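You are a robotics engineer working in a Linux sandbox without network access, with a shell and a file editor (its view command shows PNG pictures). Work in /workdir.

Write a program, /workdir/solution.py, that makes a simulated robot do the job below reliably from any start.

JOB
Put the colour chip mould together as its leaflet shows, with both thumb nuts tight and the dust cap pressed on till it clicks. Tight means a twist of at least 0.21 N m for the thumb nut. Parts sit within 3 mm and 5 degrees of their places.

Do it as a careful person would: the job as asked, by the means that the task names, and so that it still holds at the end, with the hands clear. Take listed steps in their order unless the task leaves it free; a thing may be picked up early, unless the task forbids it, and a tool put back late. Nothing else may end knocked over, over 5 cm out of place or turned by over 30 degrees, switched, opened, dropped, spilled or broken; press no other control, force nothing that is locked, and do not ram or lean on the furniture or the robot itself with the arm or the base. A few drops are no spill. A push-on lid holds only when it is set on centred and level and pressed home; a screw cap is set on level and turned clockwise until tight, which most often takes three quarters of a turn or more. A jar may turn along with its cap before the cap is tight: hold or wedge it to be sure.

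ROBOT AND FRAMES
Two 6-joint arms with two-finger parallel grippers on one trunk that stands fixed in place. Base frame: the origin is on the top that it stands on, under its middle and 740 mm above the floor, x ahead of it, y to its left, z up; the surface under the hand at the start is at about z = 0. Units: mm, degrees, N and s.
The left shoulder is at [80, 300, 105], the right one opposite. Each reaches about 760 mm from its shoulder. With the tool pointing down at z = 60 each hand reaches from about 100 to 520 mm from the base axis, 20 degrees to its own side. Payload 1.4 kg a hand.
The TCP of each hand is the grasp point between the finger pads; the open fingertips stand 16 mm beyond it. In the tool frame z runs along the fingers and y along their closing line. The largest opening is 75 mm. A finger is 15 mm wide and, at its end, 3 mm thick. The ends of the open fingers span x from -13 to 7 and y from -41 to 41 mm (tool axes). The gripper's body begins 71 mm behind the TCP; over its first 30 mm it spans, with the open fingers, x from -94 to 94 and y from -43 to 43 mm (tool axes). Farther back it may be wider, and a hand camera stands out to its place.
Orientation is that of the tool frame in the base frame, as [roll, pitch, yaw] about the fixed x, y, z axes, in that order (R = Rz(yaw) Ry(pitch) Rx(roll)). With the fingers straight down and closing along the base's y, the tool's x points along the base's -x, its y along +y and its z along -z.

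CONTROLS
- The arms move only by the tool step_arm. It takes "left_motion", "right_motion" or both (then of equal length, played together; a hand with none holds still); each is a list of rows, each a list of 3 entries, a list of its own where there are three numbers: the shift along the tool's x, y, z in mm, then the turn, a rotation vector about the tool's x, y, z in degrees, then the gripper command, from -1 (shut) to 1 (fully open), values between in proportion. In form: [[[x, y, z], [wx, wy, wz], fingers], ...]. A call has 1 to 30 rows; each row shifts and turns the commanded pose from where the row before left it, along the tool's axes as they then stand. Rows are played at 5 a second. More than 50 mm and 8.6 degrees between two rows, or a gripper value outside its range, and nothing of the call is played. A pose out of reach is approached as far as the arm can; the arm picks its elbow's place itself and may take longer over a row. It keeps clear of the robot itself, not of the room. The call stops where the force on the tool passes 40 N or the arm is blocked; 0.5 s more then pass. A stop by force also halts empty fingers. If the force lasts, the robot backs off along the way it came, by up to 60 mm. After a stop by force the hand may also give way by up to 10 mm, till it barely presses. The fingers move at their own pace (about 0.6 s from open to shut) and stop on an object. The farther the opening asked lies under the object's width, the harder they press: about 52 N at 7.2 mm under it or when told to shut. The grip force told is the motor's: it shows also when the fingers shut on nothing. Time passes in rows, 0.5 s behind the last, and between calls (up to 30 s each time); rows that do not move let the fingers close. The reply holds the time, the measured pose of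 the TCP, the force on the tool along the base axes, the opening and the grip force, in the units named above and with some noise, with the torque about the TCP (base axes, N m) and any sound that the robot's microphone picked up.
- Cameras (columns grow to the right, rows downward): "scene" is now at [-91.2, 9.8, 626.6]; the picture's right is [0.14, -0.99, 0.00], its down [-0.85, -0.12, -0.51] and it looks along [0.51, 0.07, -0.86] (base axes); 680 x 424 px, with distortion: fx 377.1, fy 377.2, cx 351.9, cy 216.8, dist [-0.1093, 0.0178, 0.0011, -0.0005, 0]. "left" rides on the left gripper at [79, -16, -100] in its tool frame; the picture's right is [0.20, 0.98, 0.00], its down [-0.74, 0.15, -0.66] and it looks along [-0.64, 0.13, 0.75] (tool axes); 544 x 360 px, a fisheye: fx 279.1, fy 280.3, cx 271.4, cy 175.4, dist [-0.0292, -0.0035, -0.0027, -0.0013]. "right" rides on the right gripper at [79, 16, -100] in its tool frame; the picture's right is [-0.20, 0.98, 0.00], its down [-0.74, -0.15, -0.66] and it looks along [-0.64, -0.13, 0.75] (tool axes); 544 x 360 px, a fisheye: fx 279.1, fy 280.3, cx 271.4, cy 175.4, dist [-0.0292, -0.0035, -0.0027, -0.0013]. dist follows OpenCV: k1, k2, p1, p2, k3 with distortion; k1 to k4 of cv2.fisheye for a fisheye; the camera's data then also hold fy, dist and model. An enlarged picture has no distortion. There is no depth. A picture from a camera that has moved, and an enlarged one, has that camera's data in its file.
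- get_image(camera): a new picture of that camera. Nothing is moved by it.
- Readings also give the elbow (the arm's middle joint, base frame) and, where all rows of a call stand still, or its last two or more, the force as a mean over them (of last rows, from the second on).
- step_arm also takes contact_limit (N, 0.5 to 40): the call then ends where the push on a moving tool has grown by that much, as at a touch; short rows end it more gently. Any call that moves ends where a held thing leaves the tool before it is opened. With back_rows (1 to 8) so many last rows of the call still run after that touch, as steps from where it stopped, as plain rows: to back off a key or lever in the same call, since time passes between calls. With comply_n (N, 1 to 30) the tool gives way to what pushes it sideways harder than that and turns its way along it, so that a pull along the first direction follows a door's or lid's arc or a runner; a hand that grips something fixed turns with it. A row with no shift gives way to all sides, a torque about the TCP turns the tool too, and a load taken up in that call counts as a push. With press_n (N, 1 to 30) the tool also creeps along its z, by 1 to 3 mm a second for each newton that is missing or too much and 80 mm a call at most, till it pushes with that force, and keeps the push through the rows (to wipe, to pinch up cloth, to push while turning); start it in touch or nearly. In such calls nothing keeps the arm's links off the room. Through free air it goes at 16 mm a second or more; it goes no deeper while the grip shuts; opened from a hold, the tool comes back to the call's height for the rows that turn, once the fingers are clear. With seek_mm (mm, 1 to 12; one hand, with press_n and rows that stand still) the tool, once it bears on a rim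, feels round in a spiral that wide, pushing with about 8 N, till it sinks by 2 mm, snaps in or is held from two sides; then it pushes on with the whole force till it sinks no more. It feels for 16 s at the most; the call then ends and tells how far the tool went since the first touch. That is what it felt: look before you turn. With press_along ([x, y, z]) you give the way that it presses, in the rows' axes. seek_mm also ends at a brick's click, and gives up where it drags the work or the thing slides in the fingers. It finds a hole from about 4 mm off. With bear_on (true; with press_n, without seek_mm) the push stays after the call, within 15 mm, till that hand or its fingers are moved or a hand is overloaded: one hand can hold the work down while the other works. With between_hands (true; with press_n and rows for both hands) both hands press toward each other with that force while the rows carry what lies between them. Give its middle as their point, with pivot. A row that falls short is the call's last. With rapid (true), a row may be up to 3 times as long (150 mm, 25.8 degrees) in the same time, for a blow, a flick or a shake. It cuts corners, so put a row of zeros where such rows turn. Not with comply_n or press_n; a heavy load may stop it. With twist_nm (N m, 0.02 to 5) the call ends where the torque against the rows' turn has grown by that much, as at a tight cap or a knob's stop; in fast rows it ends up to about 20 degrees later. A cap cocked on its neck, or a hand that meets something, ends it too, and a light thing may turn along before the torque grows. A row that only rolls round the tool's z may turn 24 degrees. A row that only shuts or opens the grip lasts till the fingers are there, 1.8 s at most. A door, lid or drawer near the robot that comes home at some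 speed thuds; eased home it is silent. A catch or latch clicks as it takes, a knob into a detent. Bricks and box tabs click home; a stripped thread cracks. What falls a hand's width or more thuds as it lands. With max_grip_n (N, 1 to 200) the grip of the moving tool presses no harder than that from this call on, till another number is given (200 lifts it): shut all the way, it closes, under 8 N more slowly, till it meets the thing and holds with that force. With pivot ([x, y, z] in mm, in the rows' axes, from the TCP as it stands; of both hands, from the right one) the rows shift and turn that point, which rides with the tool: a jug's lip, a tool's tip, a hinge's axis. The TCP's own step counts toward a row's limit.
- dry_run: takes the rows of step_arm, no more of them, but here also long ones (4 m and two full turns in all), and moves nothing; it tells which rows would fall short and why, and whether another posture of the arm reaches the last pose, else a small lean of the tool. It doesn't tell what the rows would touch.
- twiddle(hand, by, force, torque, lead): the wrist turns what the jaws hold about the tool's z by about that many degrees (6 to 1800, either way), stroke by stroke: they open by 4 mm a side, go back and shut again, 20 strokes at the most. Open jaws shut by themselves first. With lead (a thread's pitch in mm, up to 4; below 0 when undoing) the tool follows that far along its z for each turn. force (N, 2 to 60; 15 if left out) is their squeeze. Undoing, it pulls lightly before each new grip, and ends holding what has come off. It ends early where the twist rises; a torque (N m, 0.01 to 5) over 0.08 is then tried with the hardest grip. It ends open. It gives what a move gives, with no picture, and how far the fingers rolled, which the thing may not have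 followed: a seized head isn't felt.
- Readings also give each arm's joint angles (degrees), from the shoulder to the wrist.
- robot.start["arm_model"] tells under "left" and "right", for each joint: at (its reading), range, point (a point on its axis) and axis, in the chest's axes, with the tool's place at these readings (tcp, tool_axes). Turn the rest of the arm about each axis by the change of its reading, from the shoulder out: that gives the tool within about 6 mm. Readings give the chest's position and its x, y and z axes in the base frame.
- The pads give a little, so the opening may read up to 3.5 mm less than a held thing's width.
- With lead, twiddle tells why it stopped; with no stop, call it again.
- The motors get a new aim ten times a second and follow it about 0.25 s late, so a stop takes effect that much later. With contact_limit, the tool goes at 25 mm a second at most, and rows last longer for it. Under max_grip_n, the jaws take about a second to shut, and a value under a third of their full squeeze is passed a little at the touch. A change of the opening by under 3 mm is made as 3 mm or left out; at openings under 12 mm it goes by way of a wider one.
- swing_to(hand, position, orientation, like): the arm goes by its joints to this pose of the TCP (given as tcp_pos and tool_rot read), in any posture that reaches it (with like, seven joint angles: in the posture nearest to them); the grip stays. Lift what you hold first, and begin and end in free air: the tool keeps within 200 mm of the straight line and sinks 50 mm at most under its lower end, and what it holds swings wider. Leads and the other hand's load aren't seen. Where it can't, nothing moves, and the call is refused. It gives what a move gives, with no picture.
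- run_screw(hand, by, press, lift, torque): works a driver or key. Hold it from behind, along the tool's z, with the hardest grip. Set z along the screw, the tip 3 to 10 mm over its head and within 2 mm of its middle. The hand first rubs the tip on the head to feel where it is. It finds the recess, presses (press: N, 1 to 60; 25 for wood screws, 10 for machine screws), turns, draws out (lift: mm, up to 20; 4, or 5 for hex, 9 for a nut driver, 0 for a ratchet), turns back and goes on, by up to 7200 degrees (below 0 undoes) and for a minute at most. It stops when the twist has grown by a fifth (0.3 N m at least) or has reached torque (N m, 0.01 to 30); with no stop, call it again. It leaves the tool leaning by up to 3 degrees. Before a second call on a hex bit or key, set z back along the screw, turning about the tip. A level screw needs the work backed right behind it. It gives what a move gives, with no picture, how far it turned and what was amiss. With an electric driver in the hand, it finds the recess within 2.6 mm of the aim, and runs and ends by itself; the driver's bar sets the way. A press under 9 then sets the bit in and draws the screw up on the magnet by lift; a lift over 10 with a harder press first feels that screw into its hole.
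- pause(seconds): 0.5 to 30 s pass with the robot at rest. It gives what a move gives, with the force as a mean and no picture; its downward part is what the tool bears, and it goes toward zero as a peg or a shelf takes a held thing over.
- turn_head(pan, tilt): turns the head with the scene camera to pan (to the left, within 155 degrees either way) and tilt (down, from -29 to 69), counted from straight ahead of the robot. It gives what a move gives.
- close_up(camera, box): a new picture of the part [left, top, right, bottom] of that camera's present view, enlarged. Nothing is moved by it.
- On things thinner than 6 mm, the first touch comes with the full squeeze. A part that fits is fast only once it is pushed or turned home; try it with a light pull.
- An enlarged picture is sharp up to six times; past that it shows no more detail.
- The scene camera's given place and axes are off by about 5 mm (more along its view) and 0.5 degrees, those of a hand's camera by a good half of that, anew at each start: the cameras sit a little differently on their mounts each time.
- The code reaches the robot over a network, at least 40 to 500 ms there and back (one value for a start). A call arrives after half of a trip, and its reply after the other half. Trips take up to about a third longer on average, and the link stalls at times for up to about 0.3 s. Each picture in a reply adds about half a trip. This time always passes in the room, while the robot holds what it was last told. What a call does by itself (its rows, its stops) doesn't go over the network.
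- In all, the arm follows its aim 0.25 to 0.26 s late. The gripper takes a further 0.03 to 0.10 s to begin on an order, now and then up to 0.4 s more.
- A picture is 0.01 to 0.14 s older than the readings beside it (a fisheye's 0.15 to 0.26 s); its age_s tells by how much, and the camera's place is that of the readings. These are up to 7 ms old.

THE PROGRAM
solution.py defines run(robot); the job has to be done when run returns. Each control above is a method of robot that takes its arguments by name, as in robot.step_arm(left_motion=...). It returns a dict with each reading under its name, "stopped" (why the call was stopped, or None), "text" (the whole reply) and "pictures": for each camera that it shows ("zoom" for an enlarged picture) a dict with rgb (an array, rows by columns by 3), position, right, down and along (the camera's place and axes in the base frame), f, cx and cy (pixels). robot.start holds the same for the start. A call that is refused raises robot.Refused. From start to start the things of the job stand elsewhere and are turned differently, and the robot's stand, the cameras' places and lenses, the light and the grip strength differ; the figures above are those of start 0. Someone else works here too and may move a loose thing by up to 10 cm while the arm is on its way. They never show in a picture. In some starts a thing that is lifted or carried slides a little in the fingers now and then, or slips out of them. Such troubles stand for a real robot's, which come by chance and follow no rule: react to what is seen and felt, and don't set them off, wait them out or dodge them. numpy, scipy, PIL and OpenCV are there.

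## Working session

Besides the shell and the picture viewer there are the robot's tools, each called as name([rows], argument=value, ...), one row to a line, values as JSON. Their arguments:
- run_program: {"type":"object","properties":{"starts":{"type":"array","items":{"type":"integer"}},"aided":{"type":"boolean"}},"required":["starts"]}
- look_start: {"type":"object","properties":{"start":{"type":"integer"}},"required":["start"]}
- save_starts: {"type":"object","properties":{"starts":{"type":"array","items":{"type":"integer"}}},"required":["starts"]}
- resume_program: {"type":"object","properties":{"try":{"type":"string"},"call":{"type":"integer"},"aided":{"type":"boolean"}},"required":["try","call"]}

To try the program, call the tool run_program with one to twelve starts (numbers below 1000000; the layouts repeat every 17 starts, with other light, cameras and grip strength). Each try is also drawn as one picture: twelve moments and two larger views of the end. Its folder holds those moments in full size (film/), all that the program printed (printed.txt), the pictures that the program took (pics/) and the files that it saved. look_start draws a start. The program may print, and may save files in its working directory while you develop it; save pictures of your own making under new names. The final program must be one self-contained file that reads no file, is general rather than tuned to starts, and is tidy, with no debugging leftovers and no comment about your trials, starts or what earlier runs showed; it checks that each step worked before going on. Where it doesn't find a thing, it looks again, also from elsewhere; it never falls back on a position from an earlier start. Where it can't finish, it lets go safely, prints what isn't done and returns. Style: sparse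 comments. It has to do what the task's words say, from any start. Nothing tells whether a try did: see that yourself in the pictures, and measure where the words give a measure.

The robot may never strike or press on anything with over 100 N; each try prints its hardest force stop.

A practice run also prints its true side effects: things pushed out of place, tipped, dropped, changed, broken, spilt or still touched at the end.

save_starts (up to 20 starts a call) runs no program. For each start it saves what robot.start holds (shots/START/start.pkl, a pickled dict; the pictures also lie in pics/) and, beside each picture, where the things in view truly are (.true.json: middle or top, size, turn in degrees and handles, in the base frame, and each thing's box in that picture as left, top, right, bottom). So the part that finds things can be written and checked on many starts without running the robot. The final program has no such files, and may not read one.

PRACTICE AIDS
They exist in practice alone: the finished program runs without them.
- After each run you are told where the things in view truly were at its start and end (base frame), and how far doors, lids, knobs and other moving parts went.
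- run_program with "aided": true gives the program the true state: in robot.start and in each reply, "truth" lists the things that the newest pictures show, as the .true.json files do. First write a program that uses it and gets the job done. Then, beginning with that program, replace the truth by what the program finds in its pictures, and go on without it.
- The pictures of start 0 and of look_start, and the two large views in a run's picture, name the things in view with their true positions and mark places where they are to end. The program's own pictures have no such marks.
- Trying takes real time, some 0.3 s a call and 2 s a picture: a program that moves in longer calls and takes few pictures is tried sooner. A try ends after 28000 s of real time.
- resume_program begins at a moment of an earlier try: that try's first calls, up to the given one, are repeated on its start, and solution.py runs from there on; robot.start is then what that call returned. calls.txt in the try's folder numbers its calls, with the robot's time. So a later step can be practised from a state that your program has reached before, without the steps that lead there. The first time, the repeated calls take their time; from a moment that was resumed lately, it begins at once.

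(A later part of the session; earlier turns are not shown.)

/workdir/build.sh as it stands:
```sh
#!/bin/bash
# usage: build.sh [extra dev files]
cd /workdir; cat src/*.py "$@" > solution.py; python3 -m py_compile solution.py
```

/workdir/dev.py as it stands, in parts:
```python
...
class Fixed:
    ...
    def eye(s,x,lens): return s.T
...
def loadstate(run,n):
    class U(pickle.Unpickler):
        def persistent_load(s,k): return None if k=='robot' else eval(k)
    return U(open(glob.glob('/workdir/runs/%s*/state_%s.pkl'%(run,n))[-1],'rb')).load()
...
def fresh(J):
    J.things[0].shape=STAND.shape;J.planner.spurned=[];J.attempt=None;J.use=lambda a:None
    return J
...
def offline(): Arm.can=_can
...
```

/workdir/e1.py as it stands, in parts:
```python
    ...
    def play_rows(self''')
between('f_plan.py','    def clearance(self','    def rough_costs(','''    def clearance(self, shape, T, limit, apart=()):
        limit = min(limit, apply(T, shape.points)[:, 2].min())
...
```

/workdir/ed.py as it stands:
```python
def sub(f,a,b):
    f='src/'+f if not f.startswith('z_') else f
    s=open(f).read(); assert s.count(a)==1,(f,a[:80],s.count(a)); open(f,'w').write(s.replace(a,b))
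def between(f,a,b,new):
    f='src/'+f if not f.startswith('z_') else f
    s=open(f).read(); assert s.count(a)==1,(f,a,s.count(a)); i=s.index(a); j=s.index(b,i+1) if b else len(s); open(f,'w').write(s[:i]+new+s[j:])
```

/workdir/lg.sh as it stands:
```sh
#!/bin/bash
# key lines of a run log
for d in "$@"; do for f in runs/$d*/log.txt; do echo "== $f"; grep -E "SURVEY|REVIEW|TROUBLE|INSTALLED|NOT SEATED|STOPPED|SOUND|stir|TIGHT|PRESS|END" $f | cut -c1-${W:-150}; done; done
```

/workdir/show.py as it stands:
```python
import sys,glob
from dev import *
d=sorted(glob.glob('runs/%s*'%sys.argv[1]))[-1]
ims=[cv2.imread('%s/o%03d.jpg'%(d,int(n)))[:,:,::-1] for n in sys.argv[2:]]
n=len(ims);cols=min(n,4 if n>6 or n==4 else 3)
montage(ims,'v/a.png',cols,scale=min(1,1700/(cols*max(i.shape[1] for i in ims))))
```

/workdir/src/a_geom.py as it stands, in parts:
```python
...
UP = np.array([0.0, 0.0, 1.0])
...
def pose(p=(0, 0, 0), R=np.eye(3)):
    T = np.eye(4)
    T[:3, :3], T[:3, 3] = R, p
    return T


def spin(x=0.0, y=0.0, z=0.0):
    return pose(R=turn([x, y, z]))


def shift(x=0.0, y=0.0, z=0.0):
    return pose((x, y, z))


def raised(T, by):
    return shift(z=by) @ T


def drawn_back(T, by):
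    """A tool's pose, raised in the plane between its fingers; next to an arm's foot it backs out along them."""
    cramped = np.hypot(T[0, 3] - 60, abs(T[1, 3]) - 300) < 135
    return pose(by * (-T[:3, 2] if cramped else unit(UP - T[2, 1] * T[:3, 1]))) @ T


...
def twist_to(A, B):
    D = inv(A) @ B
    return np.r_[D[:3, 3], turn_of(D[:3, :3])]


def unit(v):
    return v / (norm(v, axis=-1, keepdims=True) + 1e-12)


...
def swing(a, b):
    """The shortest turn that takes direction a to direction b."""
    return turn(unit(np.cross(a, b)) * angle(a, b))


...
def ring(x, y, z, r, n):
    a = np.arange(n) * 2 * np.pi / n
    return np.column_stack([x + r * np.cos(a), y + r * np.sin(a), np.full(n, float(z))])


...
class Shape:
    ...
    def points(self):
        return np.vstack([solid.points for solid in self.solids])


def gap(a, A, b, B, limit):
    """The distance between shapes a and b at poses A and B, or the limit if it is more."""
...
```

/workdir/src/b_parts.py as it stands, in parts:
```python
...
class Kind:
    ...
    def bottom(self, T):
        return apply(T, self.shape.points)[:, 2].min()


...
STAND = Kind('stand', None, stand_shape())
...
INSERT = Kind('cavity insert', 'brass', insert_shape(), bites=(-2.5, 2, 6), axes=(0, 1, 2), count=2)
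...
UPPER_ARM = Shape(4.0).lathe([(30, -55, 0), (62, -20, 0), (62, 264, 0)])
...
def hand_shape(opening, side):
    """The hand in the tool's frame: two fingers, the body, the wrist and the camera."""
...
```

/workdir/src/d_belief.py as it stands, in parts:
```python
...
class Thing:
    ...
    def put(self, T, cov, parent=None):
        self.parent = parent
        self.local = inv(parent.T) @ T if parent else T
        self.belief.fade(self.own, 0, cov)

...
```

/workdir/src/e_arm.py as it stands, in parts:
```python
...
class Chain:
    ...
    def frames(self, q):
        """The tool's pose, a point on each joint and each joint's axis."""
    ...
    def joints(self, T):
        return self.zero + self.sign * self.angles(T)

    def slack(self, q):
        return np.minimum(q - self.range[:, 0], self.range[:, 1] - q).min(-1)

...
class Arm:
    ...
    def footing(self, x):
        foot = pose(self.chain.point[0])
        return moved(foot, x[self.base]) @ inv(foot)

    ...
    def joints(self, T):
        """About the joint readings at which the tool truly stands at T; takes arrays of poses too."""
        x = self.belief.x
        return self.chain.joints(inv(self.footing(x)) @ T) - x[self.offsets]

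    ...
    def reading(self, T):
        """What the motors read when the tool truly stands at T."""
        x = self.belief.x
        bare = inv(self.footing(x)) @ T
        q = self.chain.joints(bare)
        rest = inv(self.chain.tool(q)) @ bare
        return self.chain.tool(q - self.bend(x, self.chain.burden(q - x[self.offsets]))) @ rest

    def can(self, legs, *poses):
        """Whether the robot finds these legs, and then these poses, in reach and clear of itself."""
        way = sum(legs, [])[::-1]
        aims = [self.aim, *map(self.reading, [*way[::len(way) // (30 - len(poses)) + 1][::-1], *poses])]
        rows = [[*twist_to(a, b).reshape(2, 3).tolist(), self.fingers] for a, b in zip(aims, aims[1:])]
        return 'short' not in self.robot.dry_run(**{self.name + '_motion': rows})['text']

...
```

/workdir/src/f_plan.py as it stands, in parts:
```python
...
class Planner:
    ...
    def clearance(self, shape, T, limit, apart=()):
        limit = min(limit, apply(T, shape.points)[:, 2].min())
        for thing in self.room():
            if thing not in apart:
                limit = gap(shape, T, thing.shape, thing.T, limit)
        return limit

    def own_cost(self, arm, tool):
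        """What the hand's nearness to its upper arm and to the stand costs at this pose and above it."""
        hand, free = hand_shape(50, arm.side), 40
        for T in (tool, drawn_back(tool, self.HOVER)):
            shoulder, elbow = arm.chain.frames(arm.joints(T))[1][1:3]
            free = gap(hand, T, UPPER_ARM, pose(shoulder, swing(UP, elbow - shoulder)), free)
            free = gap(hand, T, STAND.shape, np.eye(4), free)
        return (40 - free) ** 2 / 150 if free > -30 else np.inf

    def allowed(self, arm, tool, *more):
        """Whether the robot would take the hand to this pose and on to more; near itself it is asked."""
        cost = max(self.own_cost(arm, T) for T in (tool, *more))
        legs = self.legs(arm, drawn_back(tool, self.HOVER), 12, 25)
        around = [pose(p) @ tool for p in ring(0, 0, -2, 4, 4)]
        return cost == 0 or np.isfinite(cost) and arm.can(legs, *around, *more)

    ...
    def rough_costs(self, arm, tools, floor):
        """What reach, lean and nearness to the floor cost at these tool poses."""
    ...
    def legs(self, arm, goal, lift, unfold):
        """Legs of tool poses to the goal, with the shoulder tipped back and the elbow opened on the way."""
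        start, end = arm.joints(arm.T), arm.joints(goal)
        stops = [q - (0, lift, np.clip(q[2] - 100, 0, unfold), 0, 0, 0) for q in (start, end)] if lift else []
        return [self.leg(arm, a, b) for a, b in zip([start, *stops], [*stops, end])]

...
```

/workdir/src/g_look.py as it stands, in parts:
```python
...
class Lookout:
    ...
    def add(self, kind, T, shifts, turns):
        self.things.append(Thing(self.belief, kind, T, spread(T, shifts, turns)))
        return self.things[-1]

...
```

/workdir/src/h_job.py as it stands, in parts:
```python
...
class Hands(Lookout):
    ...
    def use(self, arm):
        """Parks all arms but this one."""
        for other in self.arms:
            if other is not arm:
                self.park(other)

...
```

```bash
cd /workdir; W=175 ./lg.sh 028 | grep -vE "INSTALLED|stir|SOUND" | cut -c1-175
```

```text
== runs/028_start56/log.txt
  514 SURVEY missing [] off [5.  4.6 0. ] FALSE guide pin [ 543.6 -193.6   22.5]
 1179 TROUBLE the guide pin is not where it was call 330 in ['install', 'approach', 'inspect']
 1342 REVIEW [True, True, True, True, True, True, True]
 1484   STOPPED stopped in row 5 (right hand): the held thing left the tool; the commanded pose is now the measured one
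 1484 TROUBLE the right arm was stopped: stopped in row 5 (right hand): the held thing left the tool; the commanded pose is now the measured one call 463 in ['install', 'take'
 1534   STOPPED stopped in row 2 (right hand): the arm was blocked (hand on something outside); the commanded pose is now the measured one
 1534 TROUBLE the right arm was stopped: stopped in row 2 (right hand): the arm was blocked (hand on something outside); the commanded pose is now the measured one call 481 in
 2717 TIGHT right 100 turned 2266 [0.04, 0.04, 0.06, 0.08, 0.1, 0.12, 0.09, 0.17, 0.21, 0.2, 0.24, 0.35, 0.35, 0.44]
 2774 TIGHT left 100 turned 2144 [-0.03, 0.01, -0.03, -0.03, 0.0, 0.0, -0.01, 0.04, -0.03, -0.05, 0.23, 0.24, 0.38, 0.45]
 2821 TIGHT right 100 turned 2274 [0.01, 0.0, 0.02, -0.01, -0.01, 0.02, -0.02, 0.01, 0.01, 0.0, 0.01, 0.0, -0.02, 0.67]
 3118 PRESS True [ 0.5 -0.1 18.1]
 3118 END None cpu 269 clock 1630.5 calls 979
== runs/028_start59/log.txt
  454 SURVEY missing [] off [-5.1 -4.5  0. ] FALSE guide pin [404.6 197.7  41.5]
  760 TROUBLE the cavity insert is not where it was call 180 in ['install', 'approach', 'inspect']
  862 TROUBLE the right arm does not get to its goal call 225 in ['install', 'put_down', 'lower', 'go', 'reach']
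 1329 REVIEW [True, True, True, True, True, True, True]
 2447 TIGHT right 100 turned 2236 [-0.01, -0.01, 0.0, 0.02, 0.04, 0.09, 0.11, 0.17, 0.21, 0.24, 0.35, 0.29, 0.4, 0.44]
 2564 TROUBLE a thumb nut does not get tight call 822 in ['screw_down', 'work', 'tighten']
 2589 TIGHT left 100 turned 2167 [-0.08, -0.05, -0.04, 0.0, -0.01, -0.01, -0.01, 0.0, 0.0, 0.02, 0.01, -0.03, 0.39, 0.43]
 2646 TIGHT right 100 turned 2286 [0.01, -0.01, 0.0, -0.03, 0.11, 0.41, 0.34, 0.3, 0.09, 0.37, 0.36, 0.39, 0.02, 0.31]
 3009 TROUBLE the right arm does not get to its goal call 949 in ['install', 'insert', 'go', 'reach']
 3233 PRESS True [-0.2  0.5 18.5]
 3233 END None cpu 237 clock 1678.9 calls 1071
== runs/028_start61/log.txt
  508 SURVEY missing ['cavity insert'] off [ 7.5 -3.6  0. ] FALSE guide pin [163.9 277.3  15.7]
  968 TROUBLE the cavity insert is not where it was call 301 in ['install', 'approach']
 1171 TROUBLE the cavity insert is not where it was call 430 in ['install', 'approach']
 1366 TROUBLE the cavity insert is not where it was call 562 in ['install', 'approach']
 1574 TROUBLE the cavity insert is not where it was call 696 in ['install', 'approach']
 1777 TROUBLE the cavity insert is not where it was call 836 in ['install', 'approach']
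 1922 TROUBLE the cavity insert is not where it was call 961 in ['install', 'approach']
 2112 TROUBLE the cavity insert is not where it was call 1098 in ['install', 'approach']
 2290 TROUBLE the cavity insert is not where it was call 1229 in ['install', 'approach']
 2461 TROUBLE the cavity insert is not where it was call 1363 in ['install', 'approach']
 2642 END setting in the cavity insert cpu 361 clock 1896.8 calls 1500
== runs/028_start62/log.txt
  507 SURVEY missing [] off [ 5.1 -4.5  0. ]
 1115 REVIEW [True, True, True, True, True, True, True]
 2296 TIGHT right 100 turned 2236 [0.01, 0.01, 0.06, 0.03, 0.04, 0.06, 0.11, 0.11, 0.15, 0.27, 0.36, 0.36, 0.41, 0.43]
 2358 TIGHT left 100 turned 2158 [0.02, 0.03, 0.01, 0.0, -0.02, 0.06, 0.25, 0.34, 0.28, 0.26, 0.19, 0.34, 0.36, 0.49]
 2413 TIGHT right 100 turned 2266 [0.0, 0.0, -0.01, 0.0, 0.04, -0.03, 0.1, 0.4, 0.29, 0.22, 0.34, 0.34, 0.41, 0.44]
 2675 PRESS True [ 0.2  0.9 18.3]
 2675 END None cpu 220 clock 1214.1 calls 829
== runs/028_start63/log.txt
  407 SURVEY missing ['cavity insert'] off [2.7 8.9 0.1] FALSE guide pin [157.6 267.   15.3]
  954 TROUBLE the cavity insert is not where it was call 253 in ['install', 'take']
 1273 TROUBLE the cavity insert is not where it was call 436 in ['install', 'approach']
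 1557 TROUBLE the cavity insert is not where it was call 613 in ['install', 'approach']
 1824 TROUBLE the cavity insert is not where it was call 788 in ['install', 'approach']
 2062 TROUBLE the cavity insert is not where it was call 965 in ['install', 'approach']
 2317 TROUBLE the cavity insert is not where it was call 1142 in ['install', 'approach']
 2558 TROUBLE the cavity insert is not where it was call 1319 in ['install', 'approach']
 2793 TROUBLE the cavity insert is not where it was call 1496 in ['install', 'approach']
 3054 TROUBLE the cavity insert is not where it was call 1675 in ['install', 'approach']
 3302 END setting in the cavity insert cpu 395 clock 2432.9 calls 1850
== runs/028_start64/log.txt
  538 SURVEY missing [] off [1.5 1.1 0.1]
 1470 REVIEW [True, True, True, True, True, True, True]
 2537 TIGHT right 100 turned 2271 [0.04, 0.08, 0.09, 0.12, 0.11, 0.13, 0.17, 0.15, 0.24, 0.26, 0.26, 0.32, 0.37, 0.44]
 2585 TIGHT left 100 turned 2140 [-0.02, 0.0, 0.0, -0.09, -0.04, -0.01, 0.0, -0.02, 0.01, -0.05, 0.24, 0.34, 0.41, 0.43]
 2620 TIGHT right 100 turned 2280 [0.43, 0.03, -0.01, -0.02, -0.01, 0.02, 0.0, -0.02, -0.04, -0.02, 0.01, 0.02, 0.02, 0.51]
 2863 PRESS True [ 0.7  0.  17.5]
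 2863 END None cpu 276 clock 1462.3 calls 889
== runs/028_start65/log.txt
  480 SURVEY missing ['runner block', 'core pin'] off [ 5.7 -2.1 -0. ]
 1257 TROUBLE the core pin is not where it was call 341 in ['install', 'approach', 'inspect']
 1481   STOPPED stopped in row 5 (left hand): the held thing left the tool; the commanded pose is now the measured one
 1481 TROUBLE the left arm was stopped: stopped in row 5 (left hand): the held thing left the tool; the commanded pose is now the measured one call 443 in ['install', 'take', 
 1751   STOPPED stopped in row 5 (left hand): the held thing left the tool; the commanded pose is now the measured one
 1751 TROUBLE the left arm was stopped: stopped in row 5 (left hand): the held thing left the tool; the commanded pose is now the measured one call 553 in ['install', 'take', 
 2143 REVIEW [True, True, True, True, True, True, True]
 3468 TIGHT right 100 turned 2292 [0.18, 0.17, 0.3, 0.34, 0.29, 0.32, 0.38, 0.41, 0.36, 0.36, 0.24, 0.19, 0.27, 0.32]
 3523 TIGHT left 100 turned 2148 [-0.01, 0.0, 0.0, 0.07, -0.02, -0.04, 0.02, -0.1, 0.25, 0.36, 0.24, 0.41, 0.41, 0.48]
 3573 TIGHT right 100 turned 2318 [0.02, 0.03, 0.01, 0.01, -0.02, -0.04, -0.02, -0.01, -0.03, 0.02, 0.28, 0.24, 0.18, 0.43]
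 3833 PRESS True [ 0.5 -0.3 18.7]
 3833 END None cpu 358 clock 1889.0 calls 1242
== runs/028_start66/log.txt
  553 SURVEY missing [] off [11.3  2.8  0. ] FALSE guide pin [167.8 154.9  16. ]
  804   STOPPED stopped in row 5 (left hand): the held thing left the tool; the commanded pose is now the measured one
  804 TROUBLE the left arm was stopped: stopped in row 5 (left hand): the held thing left the tool; the commanded pose is now the measured one call 168 in ['install', 'take', 
  817 TROUBLE the cavity insert is not where it was call 174 in ['install', 'approach', 'inspect']
 1446 TROUBLE the guide pin is not where it was call 443 in ['install', 'approach', 'inspect']
 1639 REVIEW [True, True, True, True, True, True, True]
 2722 TIGHT right 100 turned 2265 [0.1, 0.03, 0.04, 0.12, 0.09, 0.13, 0.16, 0.27, 0.27, 0.38, 0.32, 0.36, 0.39, 0.45]
 2772 TIGHT left 100 turned 2140 [0.0, -0.03, -0.01, 0.01, -0.04, -0.03, 0.0, 0.0, 0.01, -0.04, 0.26, 0.29, 0.39, 0.45]
 2824 TIGHT right 100 turned 2289 [0.0, 0.03, 0.0, 0.02, 0.0, 0.03, -0.02, 0.06, -0.03, 0.01, 0.08, 0.2, 0.14, 0.44]
 3042 TROUBLE the right arm does not get to its goal call 933 in ['install', 'insert', 'go', 'reach']
 3362 PRESS True [ 0.1 -0.3 17.4]
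 3362 END None cpu 319 clock 1442.5 calls 1093
```

```bash
cd /workdir; grep -nE "plan|polish|TROUBLE|scan" runs/028_start61/log.txt | sed -n 12,34p | cut -c1-170; echo; awk '/INSTALLED cavity/{f=1} f' runs/028_start63/log.txt | sed -n 1,42p | cut -c1-170
```

```text
60:  601   o35 polish cavity insert 0.93 [340.3 286.4  21. ] axis [  0.2   0.  -10. ] TRUE [332 288  21] t0 y-166.0
61:  602 plan runner block left cost 19.8 from [283.  256.9  39.1] z [ 1.3  0.4 -9.9] to [249.6  28.9  49.3] z [-0.  -1.3 -9.9] seat 0 [54, 54]
90:  661 plan cavity insert left cost 20.7 from [335.  284.9  39.2] z [ 1.3  0.3 -9.9] to [249.5  57.8  49.5] z [ 0.  -1.3 -9.9] seat 0 [54, 54]
93:  670   o45 polish cavity insert 0.92 [337.1 288.3  21.2] axis [-0.  -0.1 10. ] TRUE [332 288  21] t0 y-166.0
95:  671 plan cavity insert left cost 19.7 from [333.8 287.1  39.2] z [ 1.3  0.4 -9.9] to [249.5  57.9  49.5] z [ 0.  -1.3 -9.9] seat 0 [54, 54]
125:  762 scan cavity insert 1 []
126:  776 scan cavity insert 3 []
127:  818   o55 polish cavity insert 0.82 [156.9 345.3  17.3] axis [-1.9 -0.   9.8] TRUE [151 335  18] t12 y133.0
129:  823 plan NONE cavity insert [156.4 342.   18.5] [-1.9  0.1  9.8]
130:  840 plan NONE cavity insert [156.4 342.   18.5] [-1.9  0.1  9.8]
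132:  853   o58 polish cavity insert 0.89 [157.  335.5  21.3] axis [-2.1 -0.1  9.8] TRUE [151 335  18] t12 y133.0
134:  858 plan NONE cavity insert [157.6 337.5  20.2] [-2.1 -0.1  9.8]
135:  877 plan NONE cavity insert [157.6 337.5  20.2] [-2.1 -0.1  9.8]
137:  890   o61 polish cavity insert 0.74 [162.  336.4  21.3] axis [-2.2 -0.1  9.8] TRUE [151 335  18] t12 y133.0
139:  896 plan cavity insert left cost 84.8 from [167.4 344.6  36.6] z [-2.6 -4.1 -8.8] to [307.  256.6  36.3] z [ 0.   6.1 -7.9] seat None [48, 48]
142:  918   o64 polish cavity insert 0.92 [154.3 334.   18.1] axis [-2.1 -0.1  9.8] TRUE [151 335  18] t12 y133.0
144:  923 plan NONE cavity insert [154.2 333.9  17.4] [-2.1 -0.1  9.8]
145:  932 plan NONE cavity insert [154.2 333.9  17.4] [-2.1 -0.1  9.8]
147:  946   o67 polish cavity insert 0.86 [158.  336.5  21. ] axis [-2.1 -0.1  9.8] TRUE [151 335  18] t12 y133.0
149:  952 plan NONE cavity insert [158.4 338.7  19.9] [-2.1 -0.1  9.8]
150:  968 plan NONE cavity insert [158.4 338.7  19.9] [-2.1 -0.1  9.8]
151:  968 TROUBLE the cavity insert is not where it was call 301 in ['install', 'approach']
152:  980 scan cavity insert 1 []

  672 INSTALLED cavity insert [-0.1 -0.   0.   0.   0.   0.1] clock 263.9 call 166
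  672 STATE setting in the cavity insert 166
  693 scan cavity insert 1 []
  708 scan cavity insert 3 []
  750   o54 polish cavity insert 0.64 [144.6 325.1  14.9] axis [-9.9  0.5 -0.9] TRUE [158 318  19] t22 y171.0
  751   o55 cavity insert score 0.65 seen 243 sur 4 d [ 2.1 15.2 -8.4] [ 0.4 -0.   0.1] at [144.9 327.3  13.8] TRUE [158 318  19] t22 y171.0
  761 plan cavity insert left cost 110.9 from [155.6 327.   32.9] z [-6.5 -0.7 -7.6] to [330.3 185.2  39.8] z [-0.  -7.1 -7.1] seat None [54, 54]
  782 plan cavity insert left cost 110.9 from [155.6 327.   32.9] z [-6.5 -0.7 -7.6] to [330.3 185.2  39.8] z [-0.  -7.1 -7.1] seat None [54, 54]
  824   grip left 67.0 -> 66.8 0.0
  826   o56 cavity insert score 0.58 seen 155 sur 12 d [ 8.  -4.2  2.7] [ 3.1  2.4 -3.9] at [152.3 321.3  20.9] TRUE [158 318  19] t22 y171.0
  827   o57 polish cavity insert 0.79 [149.9 327.1  20.2] axis [ 9.9 -1.2 -1.1] TRUE [158 318  19] t22 y171.0
  827   o58 cavity insert score 0.78 seen 206 sur 0 d [-0.3 -0.3 -0.3] [ 0.   0.7 -0.7] at [150.2 326.9  22.9] TRUE [158 318  19] t22 y171.0
  841 plan cavity insert left cost 93.1 from [152.8 332.2  36.4] z [-1.7 -4.4 -8.8] to [330.2 166.7  41.6] z [-0.   5.  -8.7] seat None [38, 38]
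  911   grip left 51.0 -> 50.7 0.0
  913   o59 cavity insert score 0.76 seen 173 sur 1 d [-2.4 -1.4 -1.1] [-0.7  0.8  1.2] at [148.1 325.5  22.5] TRUE [158 318  19] t22 y171.0
  914   o60 polish cavity insert 0.76 [148.1 325.5  22.5] axis [ 9.8 -1.1 -1.3] TRUE [158 318  19] t22 y171.0
  914   o61 cavity insert score 0.79 seen 208 sur 4 d [0.8 0.9 5.8] [ 4.5 -0.6 -0.5] at [149.  326.4  28.9] TRUE [158 318  19] t22 y171.0
  926 plan cavity insert left cost 87.3 from [150.5 331.4  37.1] z [-1.7 -6.1 -7.7] to [ 277.  -151.    32.4] z [-3.5 -6.1 -7.1] seat None [38, 38]
  928   grip left 38 -> 37.7 0.0
  930   go [156.6 352.7  64.2] miss [-1.3 -0.7  0.6] [ 0.3  0.2 -0.2] lag [ 2.4  0.9 -0.5]
  931   go [156.8 353.3  65. ] miss [-0.3  0.2  0. ] [ 0.5  0.1 -0.3] lag [ 2.4  0.9 -0.5]
  934   o62 cavity insert score 0.60 seen 228 sur 11 d [-0.5 -0.5 -3.1] [-0.1  0.3 -0.3] at [148.3 325.6  25.6] TRUE [158 318  19] t22 y171.0
  940   go [151.3 331.5  39.3] miss [ 0.5 -0.6  1.3] [-0.3 -0.2  0.1] lag [ 1.9  0.4 -2.1]
  950   go [150.6 329.   36.2] miss [-0.9 -1.9  2.2] [-2.1  0.6  0.6] lag [ 4.1  6.4 -9.1]
  952   grip left 0 -> 0.0 37.0
  954   grip left 38 -> 38.2 0.1
  954 TROUBLE the cavity insert is not where it was call 253 in ['install', 'take']
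  956   grip left 48.2 -> 48.1 0.1
 1005 scan cavity insert 1 []
 1019 scan cavity insert 3 []
 1061   o63 polish cavity insert 0.88 [142.2 323.3  16.5] axis [-0.1  0.1 10. ] TRUE [147 314  13] t0 y179.0
 1061   o64 cavity insert score 0.87 seen 290 sur 2 d [-0.8 -5.5  3.1] [-0.1 -0.1  0.1] at [142.3 324.1  16.1] TRUE [147 314  13] t0 y179.0
 1067 plan NONE cavity insert [142.5 325.8  13.1] [-0.  0. 10.]
 1086 plan NONE cavity insert [142.5 325.8  13.1] [-0.  0. 10.]
 1098   o65 cavity insert score 0.74 seen 289 sur 1 d [-1.4 -3.9  2. ] [-1.1  0.8 -0.2] at [141.1 321.9  15.1] TRUE [147 314  13] t0 y179.0
 1099   o66 polish cavity insert 0.90 [141.  321.2  16.2] axis [ 0.  -0.1 10. ] TRUE [147 314  13] t0 y179.0
 1099   o67 cavity insert score 0.91 seen 296 sur 3 d [-0.7 -6.   3.2] [0.4 0.3 0. ] at [141.  321.2  16.2] TRUE [147 314  13] t0 y179.0
 1104 plan NONE cavity insert [141.9 323.3  13.1] [ 0. -0. 10.]
 1122 plan NONE cavity insert [141.9 323.3  13.1] [ 0. -0. 10.]
 1135   o68 cavity insert score 0.82 seen 335 sur 0 d [-1.5 -2.3  1.2] [-0.2  0.3  0.1] at [140.3 321.1  14.3] TRUE [147 314  13] t0 y179.0
 1136   o69 polish cavity insert 0.82 [140.3 321.1  14.3] axis [ 0.1  0.  10. ] TRUE [147 314  13] t0 y179.0
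 1136   o70 cavity insert score 0.83 seen 335 sur 0 d [ 0.8 -1.9  1.5] [-0.1  0.3 -0.1] at [140.5 320.9  14.5] TRUE [147 314  13] t0 y179.0
```

```bash
cd /workdir; python3 show.py 028_start63 54 57 61 62 63 66
```

```text
(no output)
```

View /workdir/v/a.png

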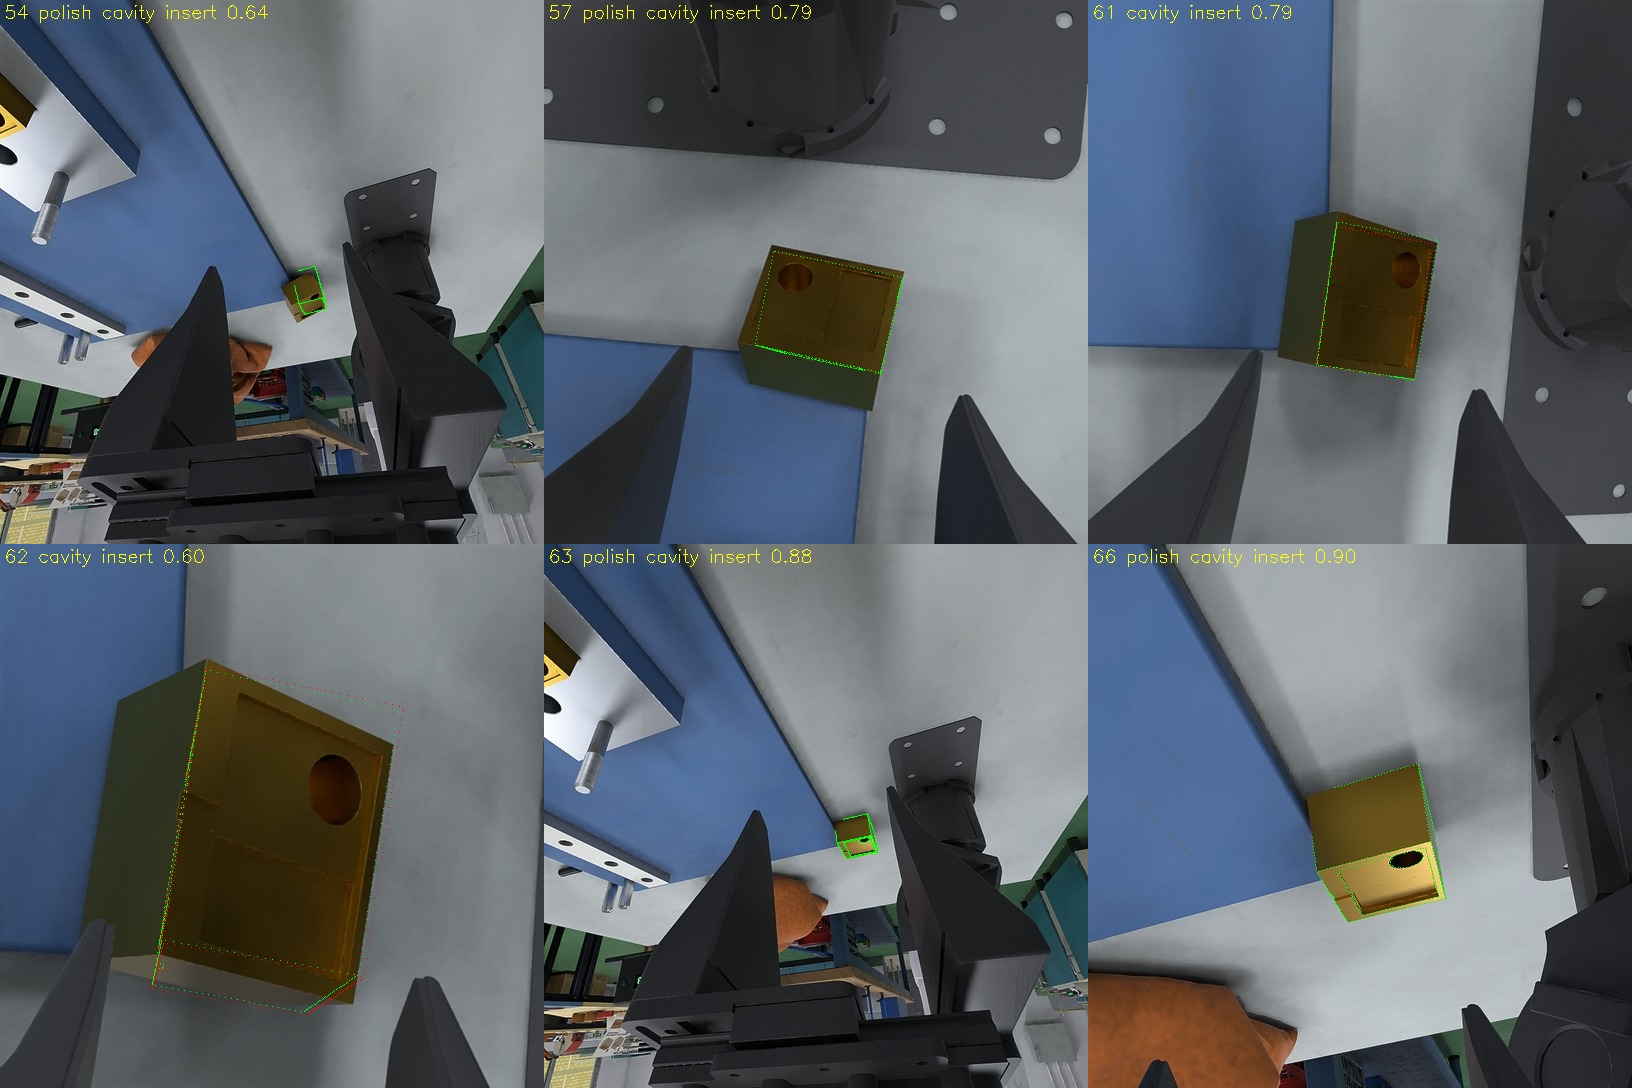

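```bash
cd /workdir; cat > t6.py <<'E'
from dev import *
offline()
def table(J,part,show=12):
    P=J.planner;k=part.kind
    for arm in J.arms:
        tools=part.T@k.grips;q=arm.joints(tools);sl=arm.chain.slack(q);sl2=arm.chain.slack(arm.joints(raised(tools,45)))
        floor=k.bottom(part.T)
        over=tools[:,2,3]-floor+np.min([(tools[:,2,:3]@s.points.T).min(1) for s in hand_shape(10,arm.side).solids],0)
        rough=P.rough_costs(arm,tools,floor)
        ok=(tools[:,2,2]<-.4)&(abs(tools[:,2,1])<.6)&(sl>-12)&(over>-8)
        rows=[]
        for g in np.flatnonzero(ok):
            T=tools[g];hand=hand_shape(50,arm.side);fr=[]
            for X in (T,drawn_back(T,45)):
                sh,el=arm.chain.frames(arm.joints(X))[1][1:3];fr+=[gap(hand,X,UPPER_ARM,pose(sh,swing(UP,el-sh)),99),gap(hand,X,STAND.shape,np.eye(4),99)]
            c=P.clearance(hand_shape(round(k.widths[g]+7),arm.side),T,9,[part])
            if min(fr)>-38 and c>-6: rows.append((-min(fr)-3*min(c,1)-3*min(sl[g],4),'%s z%s x%s flaw %.1f q%s slack %.0f/%.0f over %.1f room %.1f own %s rough %.0f'%(arm.name,(T[:3,2]*10).round(1),(T[:3,0]*10).round(0),k.flaws[g],q[g].round().astype(int),sl[g],sl2[g],over[g],c,np.round(fr).astype(int),rough[g])))
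        for r in sorted(rows)[:show]: print(r[1])
if __name__=='__main__':
  for run,p,yaw,ax in (('028_start61',(151,335,18),133,(-2.1,-.1,9.8)),('028_start63',(147,314,13),179,(0,0,1))):
    d=glob.glob('runs/'+run)[0];n=max(int(re.findall(r'state_(\d+)',f)[0]) for f in glob.glob(d+'/state_*'))
    J=fresh(loadstate(run,n));print(J.board.T[:3,3],J.arms[0].chain.links,J.arms[0].chain.range.T)
    part=J.add(INSERT,pose(p,swing(UP,unit(np.array(ax,float)+1e-9)))@spin(z=yaw),1,1)
    table(J,part,9)
E
python3 t6.py
```

```text
[320.87  26.39   0.  ] [264.08 252.21  74.  ] [[-148.    -88.     35.74  -88.      2.   -118.  ]
 [ 173.    118.    175.     88.    178.    118.  ]]
left z[-4.4 -5.3 -7.2] x[-6. -4.  7.] flaw 3.0 q[-41  20 129  72  83  -4] slack 16/5 over 0.7 room 0.2 own [-16  28   0  54] rough 11
left z[-3.6 -4.7 -8. ] x[-7. -5.  6.] flaw 3.0 q[-41  12 132  69  83  -3] slack 19/7 over 17.4 room 9.0 own [-23  16  -6  47] rough 6
left z[-3.6 -4.7 -8. ] x[-7. -5.  6.] flaw 1.4 q[-41  12 133  68  83  -3] slack 20/8 over 13.7 room 9.0 own [-25  13  -8  44] rough 6
left z[-3.6 -4.7 -8. ] x[-7. -5.  6.] flaw 0.0 q[-41  12 134  67  83  -3] slack 21/9 over 10.5 room 5.9 own [-26   9  -9  40] rough 5
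left z[-4.4 -5.3 -7.2] x[-6. -4.  7.] flaw 1.4 q[-41  20 129  71  83  -4] slack 17/6 over -2.5 room -3.0 own [-17  25  -1  52] rough inf
left z[-0.6  2.9 -9.6] x[-7.  7.  2.] flaw 3.0 q[ 21 -27 150  64 103 -23] slack 24/12 over 19.1 room 5.2 own [-30 -19 -28  -1] rough 3
left z[-0.6  2.9 -9.6] x[-7.  7.  2.] flaw 1.4 q[ 20 -27 151  63 104 -24] slack 24/13 over 14.8 room 2.6 own [-31 -21 -28  -3] rough 3
left z[-2.7 -4.1 -8.7] x[-7. -5.  5.] flaw 3.0 q[-42   3 136  67  83  -3] slack 21/9 over 18.1 room 9.0 own [-31   6 -14  39] rough 5
left z[-2.7 -4.1 -8.7] x[-7. -5.  5.] flaw 1.4 q[-42   3 137  66  82  -3] slack 22/10 over 14.2 room 9.0 own [-33   2 -16  35] rough 4
right z[-4.   5.9 -7. ] x[-6.  4.  7.] flaw 3.0 q[ 71  62  53  32  55 122] slack -4/-4 over -3.6 room -4.2 own [99 17 99 29] rough inf
right z[-4.7  6.4 -6.1] x[ 5. -4. -8.] flaw 3.0 q[ 76  62  44  33  51 -50] slack 8/-5 over -4.2 room -4.7 own [99 -6 99 24] rough inf
right z[-3.2  5.2 -7.9] x[-6.  5.  6.] flaw 1.4 q[ 73  65  43  43  62 121] slack -3/-4 over 10.4 room -3.8 own [99  9 99 24] rough inf
right z[-3.2  5.2 -7.9] x[-6.  5.  6.] flaw 3.0 q[ 73  64  44  43  62 121] slack -3/-3 over 14.0 room -5.3 own [99 11 99 24] rough inf
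right z[-3.2  5.2 -7.9] x[-6.  5.  6.] flaw 0.0 q[ 73  65  42  43  62 122] slack -4/-5 over 7.3 room -4.6 own [99  8 99 24] rough inf
right z[-2.4  4.5 -8.6] x[-7.  6.  5.] flaw 3.0 q[ 75  69  28  57  69 121] slack -8/-26 over 17.9 room -3.0 own [99  7 99 20] rough inf
right z[-2.4  4.5 -8.6] x[-7.  6.  5.] flaw 1.4 q[ 75  71  27  57  69 121] slack -9/-27 over 14.0 room -4.5 own [99  6 99 19] rough inf
right z[-2.4  4.5 -8.6] x[-7.  6.  5.] flaw 0.0 q[ 75  72  26  57  69 121] slack -10/-27 over 10.6 room -4.6 own [99  6 99 19] rough inf
[316.58  22.99   0.  ] [264.03 252.25  73.94] [[-148.    -88.     35.76  -88.      2.   -118.  ]
 [ 173.    118.    175.     88.    178.    118.  ]]
left z[-0.1 -6.1 -7.9] x[-0. -8.  6.] flaw 3.0 q[-64   4 143  64  76  21] slack 24/11 over 12.5 room 4.5 own [-14   5   0  16] rough 4
left z[-0.1 -7.1 -7.1] x[-0. -7.  7.] flaw 3.0 q[-66  14 141  65  74  18] slack 23/11 over -2.9 room -2.9 own [-4 11  8 19] rough inf
left z[-0.1 -6.1 -7.9] x[-0. -8.  6.] flaw 1.4 q[-63   4 144  63  75  22] slack 25/12 over 9.0 room 1.0 own [-16   4  -1  15] rough 4
left z[-0.1 -5.  -8.7] x[-0. -9.  5.] flaw 1.4 q[-61  -5 147  62  77  26] slack 26/13 over 9.3 room 1.3 own [-21  -3 -10  10] rough 4
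left z[-0.1 -5.  -8.7] x[-0. -9.  5.] flaw 3.0 q[-61  -6 146  63  77  25] slack 25/12 over 13.2 room 5.2 own [-22  -2  -9  11] rough 4
left z[-0.1 -6.1 -7.9] x[-0. -8.  6.] flaw 0.0 q[-63   5 145  62  75  22] slack 26/13 over 5.8 room -2.2 own [-15   2  -3  14] rough 4
left z[-0.1 -3.8 -9.2] x[-0. -9.  4.] flaw 1.4 q[-57 -15 149  62  79  30] slack 26/13 over 9.6 room 1.6 own [-26 -10 -18   2] rough 3
left z[-6.1  0.1 -7.9] x[-8.  0.  6.] flaw 3.0 q[ -2  14 132  68  91  -2] slack 20/9 over 12.5 room 2.7 own [-26  14  -8  45] rough 5
left z[ 0.1  6.1 -7.9] x[0. 8. 6.] flaw 3.0 q[ 63  -1 148  63 106 -23] slack 25/11 over 12.5 room 4.5 own [-27 -14 -19   0] rough 4
right z[ 0.1  7.1 -7.1] x[-0. -7. -7.] flaw 3.0 q[81 48 67 18 85 -5] slack 31/24 over 10.4 room 2.4 own [ 99 -19  99 -10] rough inf
right z[ 0.1  6.1 -7.9] x[-0. -8. -6.] flaw 3.0 q[81 57 47 36 85 -6] slack 11/-3 over 11.2 room 3.2 own [ 99 -19  99 -13] rough inf
right z[ 0.1  6.1 -7.9] x[-0. -8. -6.] flaw 1.4 q[81 58 46 36 85 -6] slack 10/-4 over 7.6 room -0.4 own [ 99 -19  99 -14] rough inf
right z[ 0.1  7.1 -7.1] x[-0. -7. -7.] flaw 1.4 q[81 50 65 18 85 -5] slack 30/23 over 7.2 room -0.8 own [ 99 -19  99 -11] rough inf
right z[ 0.1  6.1 -7.9] x[-0. -8. -6.] flaw 0.0 q[81 59 45 37 86 -5] slack 9/-6 over 4.5 room -3.5 own [ 99 -19  99 -16] rough inf
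right z[ 0.1  7.1 -7.1] x[-0. -7. -7.] flaw 0.0 q[81 50 64 18 85 -5] slack 29/22 over 4.4 room -3.6 own [ 99 -19  99 -13] rough inf
right z[ 0.1  7.9 -6.1] x[-0. -6. -8.] flaw 3.0 q[81 44 80  1 84 -5] slack 45/39 over -5.2 room -5.2 own [ 99 -18  99  -1] rough inf
```

```bash
cd /workdir; python3 - <<'E'
from ed import *
sub('f_plan.py','''            free = gap(hand, T, UPPER_ARM, pose(shoulder, swing(UP, elbow - shoulder)), free)
            free = gap(hand, T, STAND.shape, np.eye(4), free)
''','''            for shape, place in ((UPPER_ARM, pose(shoulder, swing(UP, elbow - shoulder))), (STAND.shape, np.eye(4))):
                free = gap(hand, T, shape, arm.footing(arm.belief.x) @ place, free)
''')
E
cat > z_exp.py <<'E'

def _resumed(job):
    job.things[0].shape=STAND.shape
    P=job.planner;k=INSERT;arm=job.arms[0];job.things=job.things[:2];job.board.put(shift(315,22),np.zeros((6,6)))
    job.use(None)
    def ask(T):
        rows=[[*twist_to(arm.aim,arm.reading(T)).reshape(2,3).tolist(),1]]
        t=job.robot.dry_run(left_motion=rows)['text']
        return 'OK' if 'short' not in t else t[t.index('short by')+9:][:4]
    for p,yaw,ax in (((151,335,18),133,(-2.1,-.1,9.8)),((147,314,13),179,(0,0,1)),((158,318,19),171,(-3.7,.5,9.3))):
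        T0=pose(p,swing(UP,unit(np.array(ax,float)+1e-9)))@spin(z=yaw);print(p)
        tools=T0@k.grips;ok=(tools[:,2,2]<-.45)&(abs(tools[:,2,1])<.6)&np.isfinite(P.rough_costs(arm,tools,k.bottom(T0)))
        for g in np.flatnonzero(ok):
            T=tools[g];c=P.clearance(hand_shape(round(k.widths[g]+7),arm.side),T,9);own=P.own_cost(arm,T)
            if c>-1 and own<99:
                print('  ',T[:3,2]*10,T[:3,0]*10,'flaw %.1f room %.1f own %.0f'%(k.flaws[g],c,own),ask(T),ask(drawn_back(T,45)),[ask(pose(p)@T) for p in ring(0,0,-2,4,4)],[arm.can(P.legs(arm,drawn_back(T,45),*lu)) for lu in ((0,0),(12,0),(12,25))],P.allowed(arm,T))
E
./build.sh z_debug.py z_state.py z_exp.py
```

```text
(no output)
```

resume_program(try="025_start37", call=51, aided=true)

```text
start 37: the program ran to its end; ended at 124 s after 175 calls; force stops 0; side effects: none; picture: runs/029_start37/film.png
truly, at the start (base frame, mm): mould bolster middle [146.0, 131.0, 40.0], turned -87.0 degrees; cavity insert middle [256.0, 157.0, 21.0], turned 105.0 degrees; guide pin middle [447.0, 168.0, 29.0], turned 105.0 degrees; core pin middle [448.0, 246.0, 23.0], turned -121.0 degrees; cavity insert middle [154.0, 288.0, 19.0], turned -31.0 degrees; guide pin middle [451.0, 139.0, 29.0], turned -62.0 degrees; core pin middle [486.0, -138.0, 12.0], turned -46.0 degrees; runner block middle [335.0, 312.0, 21.0], turned -177.0 degrees; top plate middle [390.0, -5.0, 23.0], turned -90.0 degrees; sprue bush middle [384.0, -264.0, 25.0], turned -136.0 degrees; locating ring middle [321.0, -260.0, 14.0], turned -174.0 degrees; dust cap middle [157.0, -280.0, 13.0], turned 10.0 degrees; thumb nut middle [461.0, -230.0, 17.0], turned 57.0 degrees; thumb nut middle [231.0, -268.0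, 17.0], turned -32.0 degrees; orange t-shirt middle [353.0, 464.0, 32.0], its own corners (two of the hem, then the upper outer ends) [[393.0, 417.0, 2.0], [353.0, 481.0, 1.0], [372.0, 575.0, 7.0], [422.0, 495.0, 13.0]], the middle of its top edge [374.0, 584.0, 4.0], 19% lying open; folded orange t-shirt middle [281.0, -428.0, 31.0], turned -89.0 degrees
truly, at the end (base frame, mm): mould bolster middle [146.0, 131.0, 40.0], turned -87.0 degrees; cavity insert middle [256.0, 157.0, 21.0], turned 105.0 degrees; guide pin middle [447.0, 168.0, 29.0], turned 105.0 degrees; core pin middle [448.0, 246.0, 23.0], turned -121.0 degrees; cavity insert middle [154.0, 288.0, 19.0], turned -31.0 degrees; guide pin middle [451.0, 139.0, 29.0], turned -62.0 degrees; core pin middle [486.0, -138.0, 12.0], turned -46.0 degrees; runner block middle [335.0, 312.0, 21.0], turned -177.0 degrees; top plate middle [390.0, -5.0, 23.0], turned -90.0 degrees; sprue bush middle [384.0, -264.0, 25.0], turned -136.0 degrees; locating ring middle [321.0, -260.0, 14.0], turned -174.0 degrees; dust cap middle [157.0, -280.0, 13.0], turned 10.0 degrees; thumb nut middle [461.0, -230.0, 17.0], turned 57.0 degrees; thumb nut middle [231.0, -268.0, 17.0], turned -32.0 degrees; orange t-shirt middle [353.0, 464.0, 32.0], its own corners (two of the hem, then the upper outer ends) [[393.0, 417.0, 2.0], [353.0, 481.0, 1.0], [372.0, 575.0, 7.0], [422.0, 495.0, 13.0]], the middle of its top edge [374.0, 584.0, 4.0], 19% lying open; folded orange t-shirt middle [281.0, -428.0, 31.0], turned -89.0 degrees
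truly, parts that move: air compressor power switch turns from 0 (shut) to 50 (open) degrees: -0 at the start, -0 to -0 on the way, -0 at the end
(151, 335, 18)
   [-3.6 -4.7 -8. ] [-6.5 -4.9  5.8] flaw 3.0 room 9.0 own 28 OK OK ['OK', 'OK', 'OK', 'OK'] [True, True, True] True
   [-3.6 -4.7 -8. ] [-6.5 -4.9  5.8] flaw 1.4 room 9.0 own 30 OK OK ['OK', 'OK', 'OK', 'OK'] [True, True, True] True
   [-3.6 -4.7 -8. ] [-6.5 -4.9  5.8] flaw 0.0 room 5.8 own 31 OK OK ['OK', 'OK', 'OK', 'OK'] [True, True, True] True
   [-4.4 -5.3 -7.2] [-6.  -4.2  6.8] flaw 3.0 room 0.2 own 23 OK OK ['OK', 'OK', 'OK', 'OK'] [True, True, True] True
(147, 314, 13)
   [-0.1 -3.8 -9.2] [-0.2 -9.2  3.8] flaw 3.0 room 5.8 own 30 21.0 7.0  ['16.0', '16.0', '24.0', '24.0'] [False, False, False] False
   [-0.1 -3.8 -9.2] [-0.2 -9.2  3.8] flaw 1.4 room 1.6 own 29 21.0 9.0  ['16.0', '16.0', '24.0', '24.0'] [False, False, False] False
   [-0.1 -5.  -8.7] [-0.2 -8.7  5. ] flaw 3.0 room 5.2 own 26 11.0 OK ['6.0 ', '6.0 ', '14.0', '14.0'] [True, True, True] False
   [-0.1 -5.  -8.7] [-0.2 -8.7  5. ] flaw 1.4 room 1.3 own 25 12.0 OK ['6.0 ', '4.0 ', '15.0', '16.0'] [True, True, True] False
   [-0.1 -6.1 -7.9] [-0.1 -7.9  6.1] flaw 3.0 room 4.5 own 20 4.0  OK ['OK', '6.0 ', '10.0', '7.0 '] [True, True, True] False
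   [-0.1 -6.1 -7.9] [-0.1 -7.9  6.1] flaw 1.4 room 1.0 own 21 7.0  OK ['6.0 ', '7.0 ', '12.0', '9.0 '] [True, True, True] False
   [ 0.1  6.1 -7.9] [0.1 7.9 6.1] flaw 3.0 room 4.5 own 31 50.0 39.0 ['45.0', '50.0', '56.0', '52.0'] [False, False, False] False
   [ 0.1  6.1 -7.9] [0.1 7.9 6.1] flaw 1.4 room 1.0 own 32 50.0 42.0 ['44.0', '49.0', '56.0', '51.0'] [False, False, False] False
   [-6.1  0.1 -7.9] [-7.9  0.1  6.1] flaw 3.0 room 5.6 own 30 OK OK ['OK', 'OK', 'OK', 'OK'] [True, True, True] True
   [-6.1  0.1 -7.9] [-7.9  0.1  6.1] flaw 1.4 room 3.1 own 32 OK OK ['OK', 'OK', '4.0 ', 'OK'] [True, True, True] True
(158, 318, 19)
   [-6.1  1.  -7.9] [-7.8  1.2  6.2] flaw 3.0 room 8.5 own 25 OK OK ['OK', 'OK', 'OK', 'OK'] [True, True, True] True
   [-6.1  1.  -7.9] [-7.8  1.2  6.2] flaw 1.4 room 6.8 own 27 OK OK ['OK', 'OK', 'OK', 'OK'] [True, True, True] True
   [-6.1  1.  -7.9] [-7.8  1.2  6.2] flaw 0.0 room 4.0 own 28 OK OK ['OK', 'OK', 'OK', 'OK'] [True, True, True] True
```

```bash
cd /workdir; cat runs/029*/printed.txt | tr -d "'" | cut -c1-170
```

```text
(151, 335, 18)
   [-3.6 -4.7 -8. ] [-6.5 -4.9  5.8] flaw 3.0 room 9.0 own 28 OK OK [OK, OK, OK, OK] [True, True, True] True
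   [-3.6 -4.7 -8. ] [-6.5 -4.9  5.8] flaw 1.4 room 9.0 own 30 OK OK [OK, OK, OK, OK] [True, True, True] True
   [-3.6 -4.7 -8. ] [-6.5 -4.9  5.8] flaw 0.0 room 5.8 own 31 OK OK [OK, OK, OK, OK] [True, True, True] True
   [-4.4 -5.3 -7.2] [-6.  -4.2  6.8] flaw 3.0 room 0.2 own 23 OK OK [OK, OK, OK, OK] [True, True, True] True
(147, 314, 13)
   [-0.1 -3.8 -9.2] [-0.2 -9.2  3.8] flaw 3.0 room 5.8 own 30 21.0 7.0  [16.0, 16.0, 24.0, 24.0] [False, False, False] False
   [-0.1 -3.8 -9.2] [-0.2 -9.2  3.8] flaw 1.4 room 1.6 own 29 21.0 9.0  [16.0, 16.0, 24.0, 24.0] [False, False, False] False
   [-0.1 -5.  -8.7] [-0.2 -8.7  5. ] flaw 3.0 room 5.2 own 26 11.0 OK [6.0 , 6.0 , 14.0, 14.0] [True, True, True] False
   [-0.1 -5.  -8.7] [-0.2 -8.7  5. ] flaw 1.4 room 1.3 own 25 12.0 OK [6.0 , 4.0 , 15.0, 16.0] [True, True, True] False
   [-0.1 -6.1 -7.9] [-0.1 -7.9  6.1] flaw 3.0 room 4.5 own 20 4.0  OK [OK, 6.0 , 10.0, 7.0 ] [True, True, True] False
   [-0.1 -6.1 -7.9] [-0.1 -7.9  6.1] flaw 1.4 room 1.0 own 21 7.0  OK [6.0 , 7.0 , 12.0, 9.0 ] [True, True, True] False
   [ 0.1  6.1 -7.9] [0.1 7.9 6.1] flaw 3.0 room 4.5 own 31 50.0 39.0 [45.0, 50.0, 56.0, 52.0] [False, False, False] False
   [ 0.1  6.1 -7.9] [0.1 7.9 6.1] flaw 1.4 room 1.0 own 32 50.0 42.0 [44.0, 49.0, 56.0, 51.0] [False, False, False] False
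   [-6.1  0.1 -7.9] [-7.9  0.1  6.1] flaw 3.0 room 5.6 own 30 OK OK [OK, OK, OK, OK] [True, True, True] True
   [-6.1  0.1 -7.9] [-7.9  0.1  6.1] flaw 1.4 room 3.1 own 32 OK OK [OK, OK, 4.0 , OK] [True, True, True] True
(158, 318, 19)
   [-6.1  1.  -7.9] [-7.8  1.2  6.2] flaw 3.0 room 8.5 own 25 OK OK [OK, OK, OK, OK] [True, True, True] True
   [-6.1  1.  -7.9] [-7.8  1.2  6.2] flaw 1.4 room 6.8 own 27 OK OK [OK, OK, OK, OK] [True, True, True] True
   [-6.1  1.  -7.9] [-7.8  1.2  6.2] flaw 0.0 room 4.0 own 28 OK OK [OK, OK, OK, OK] [True, True, True] True
```

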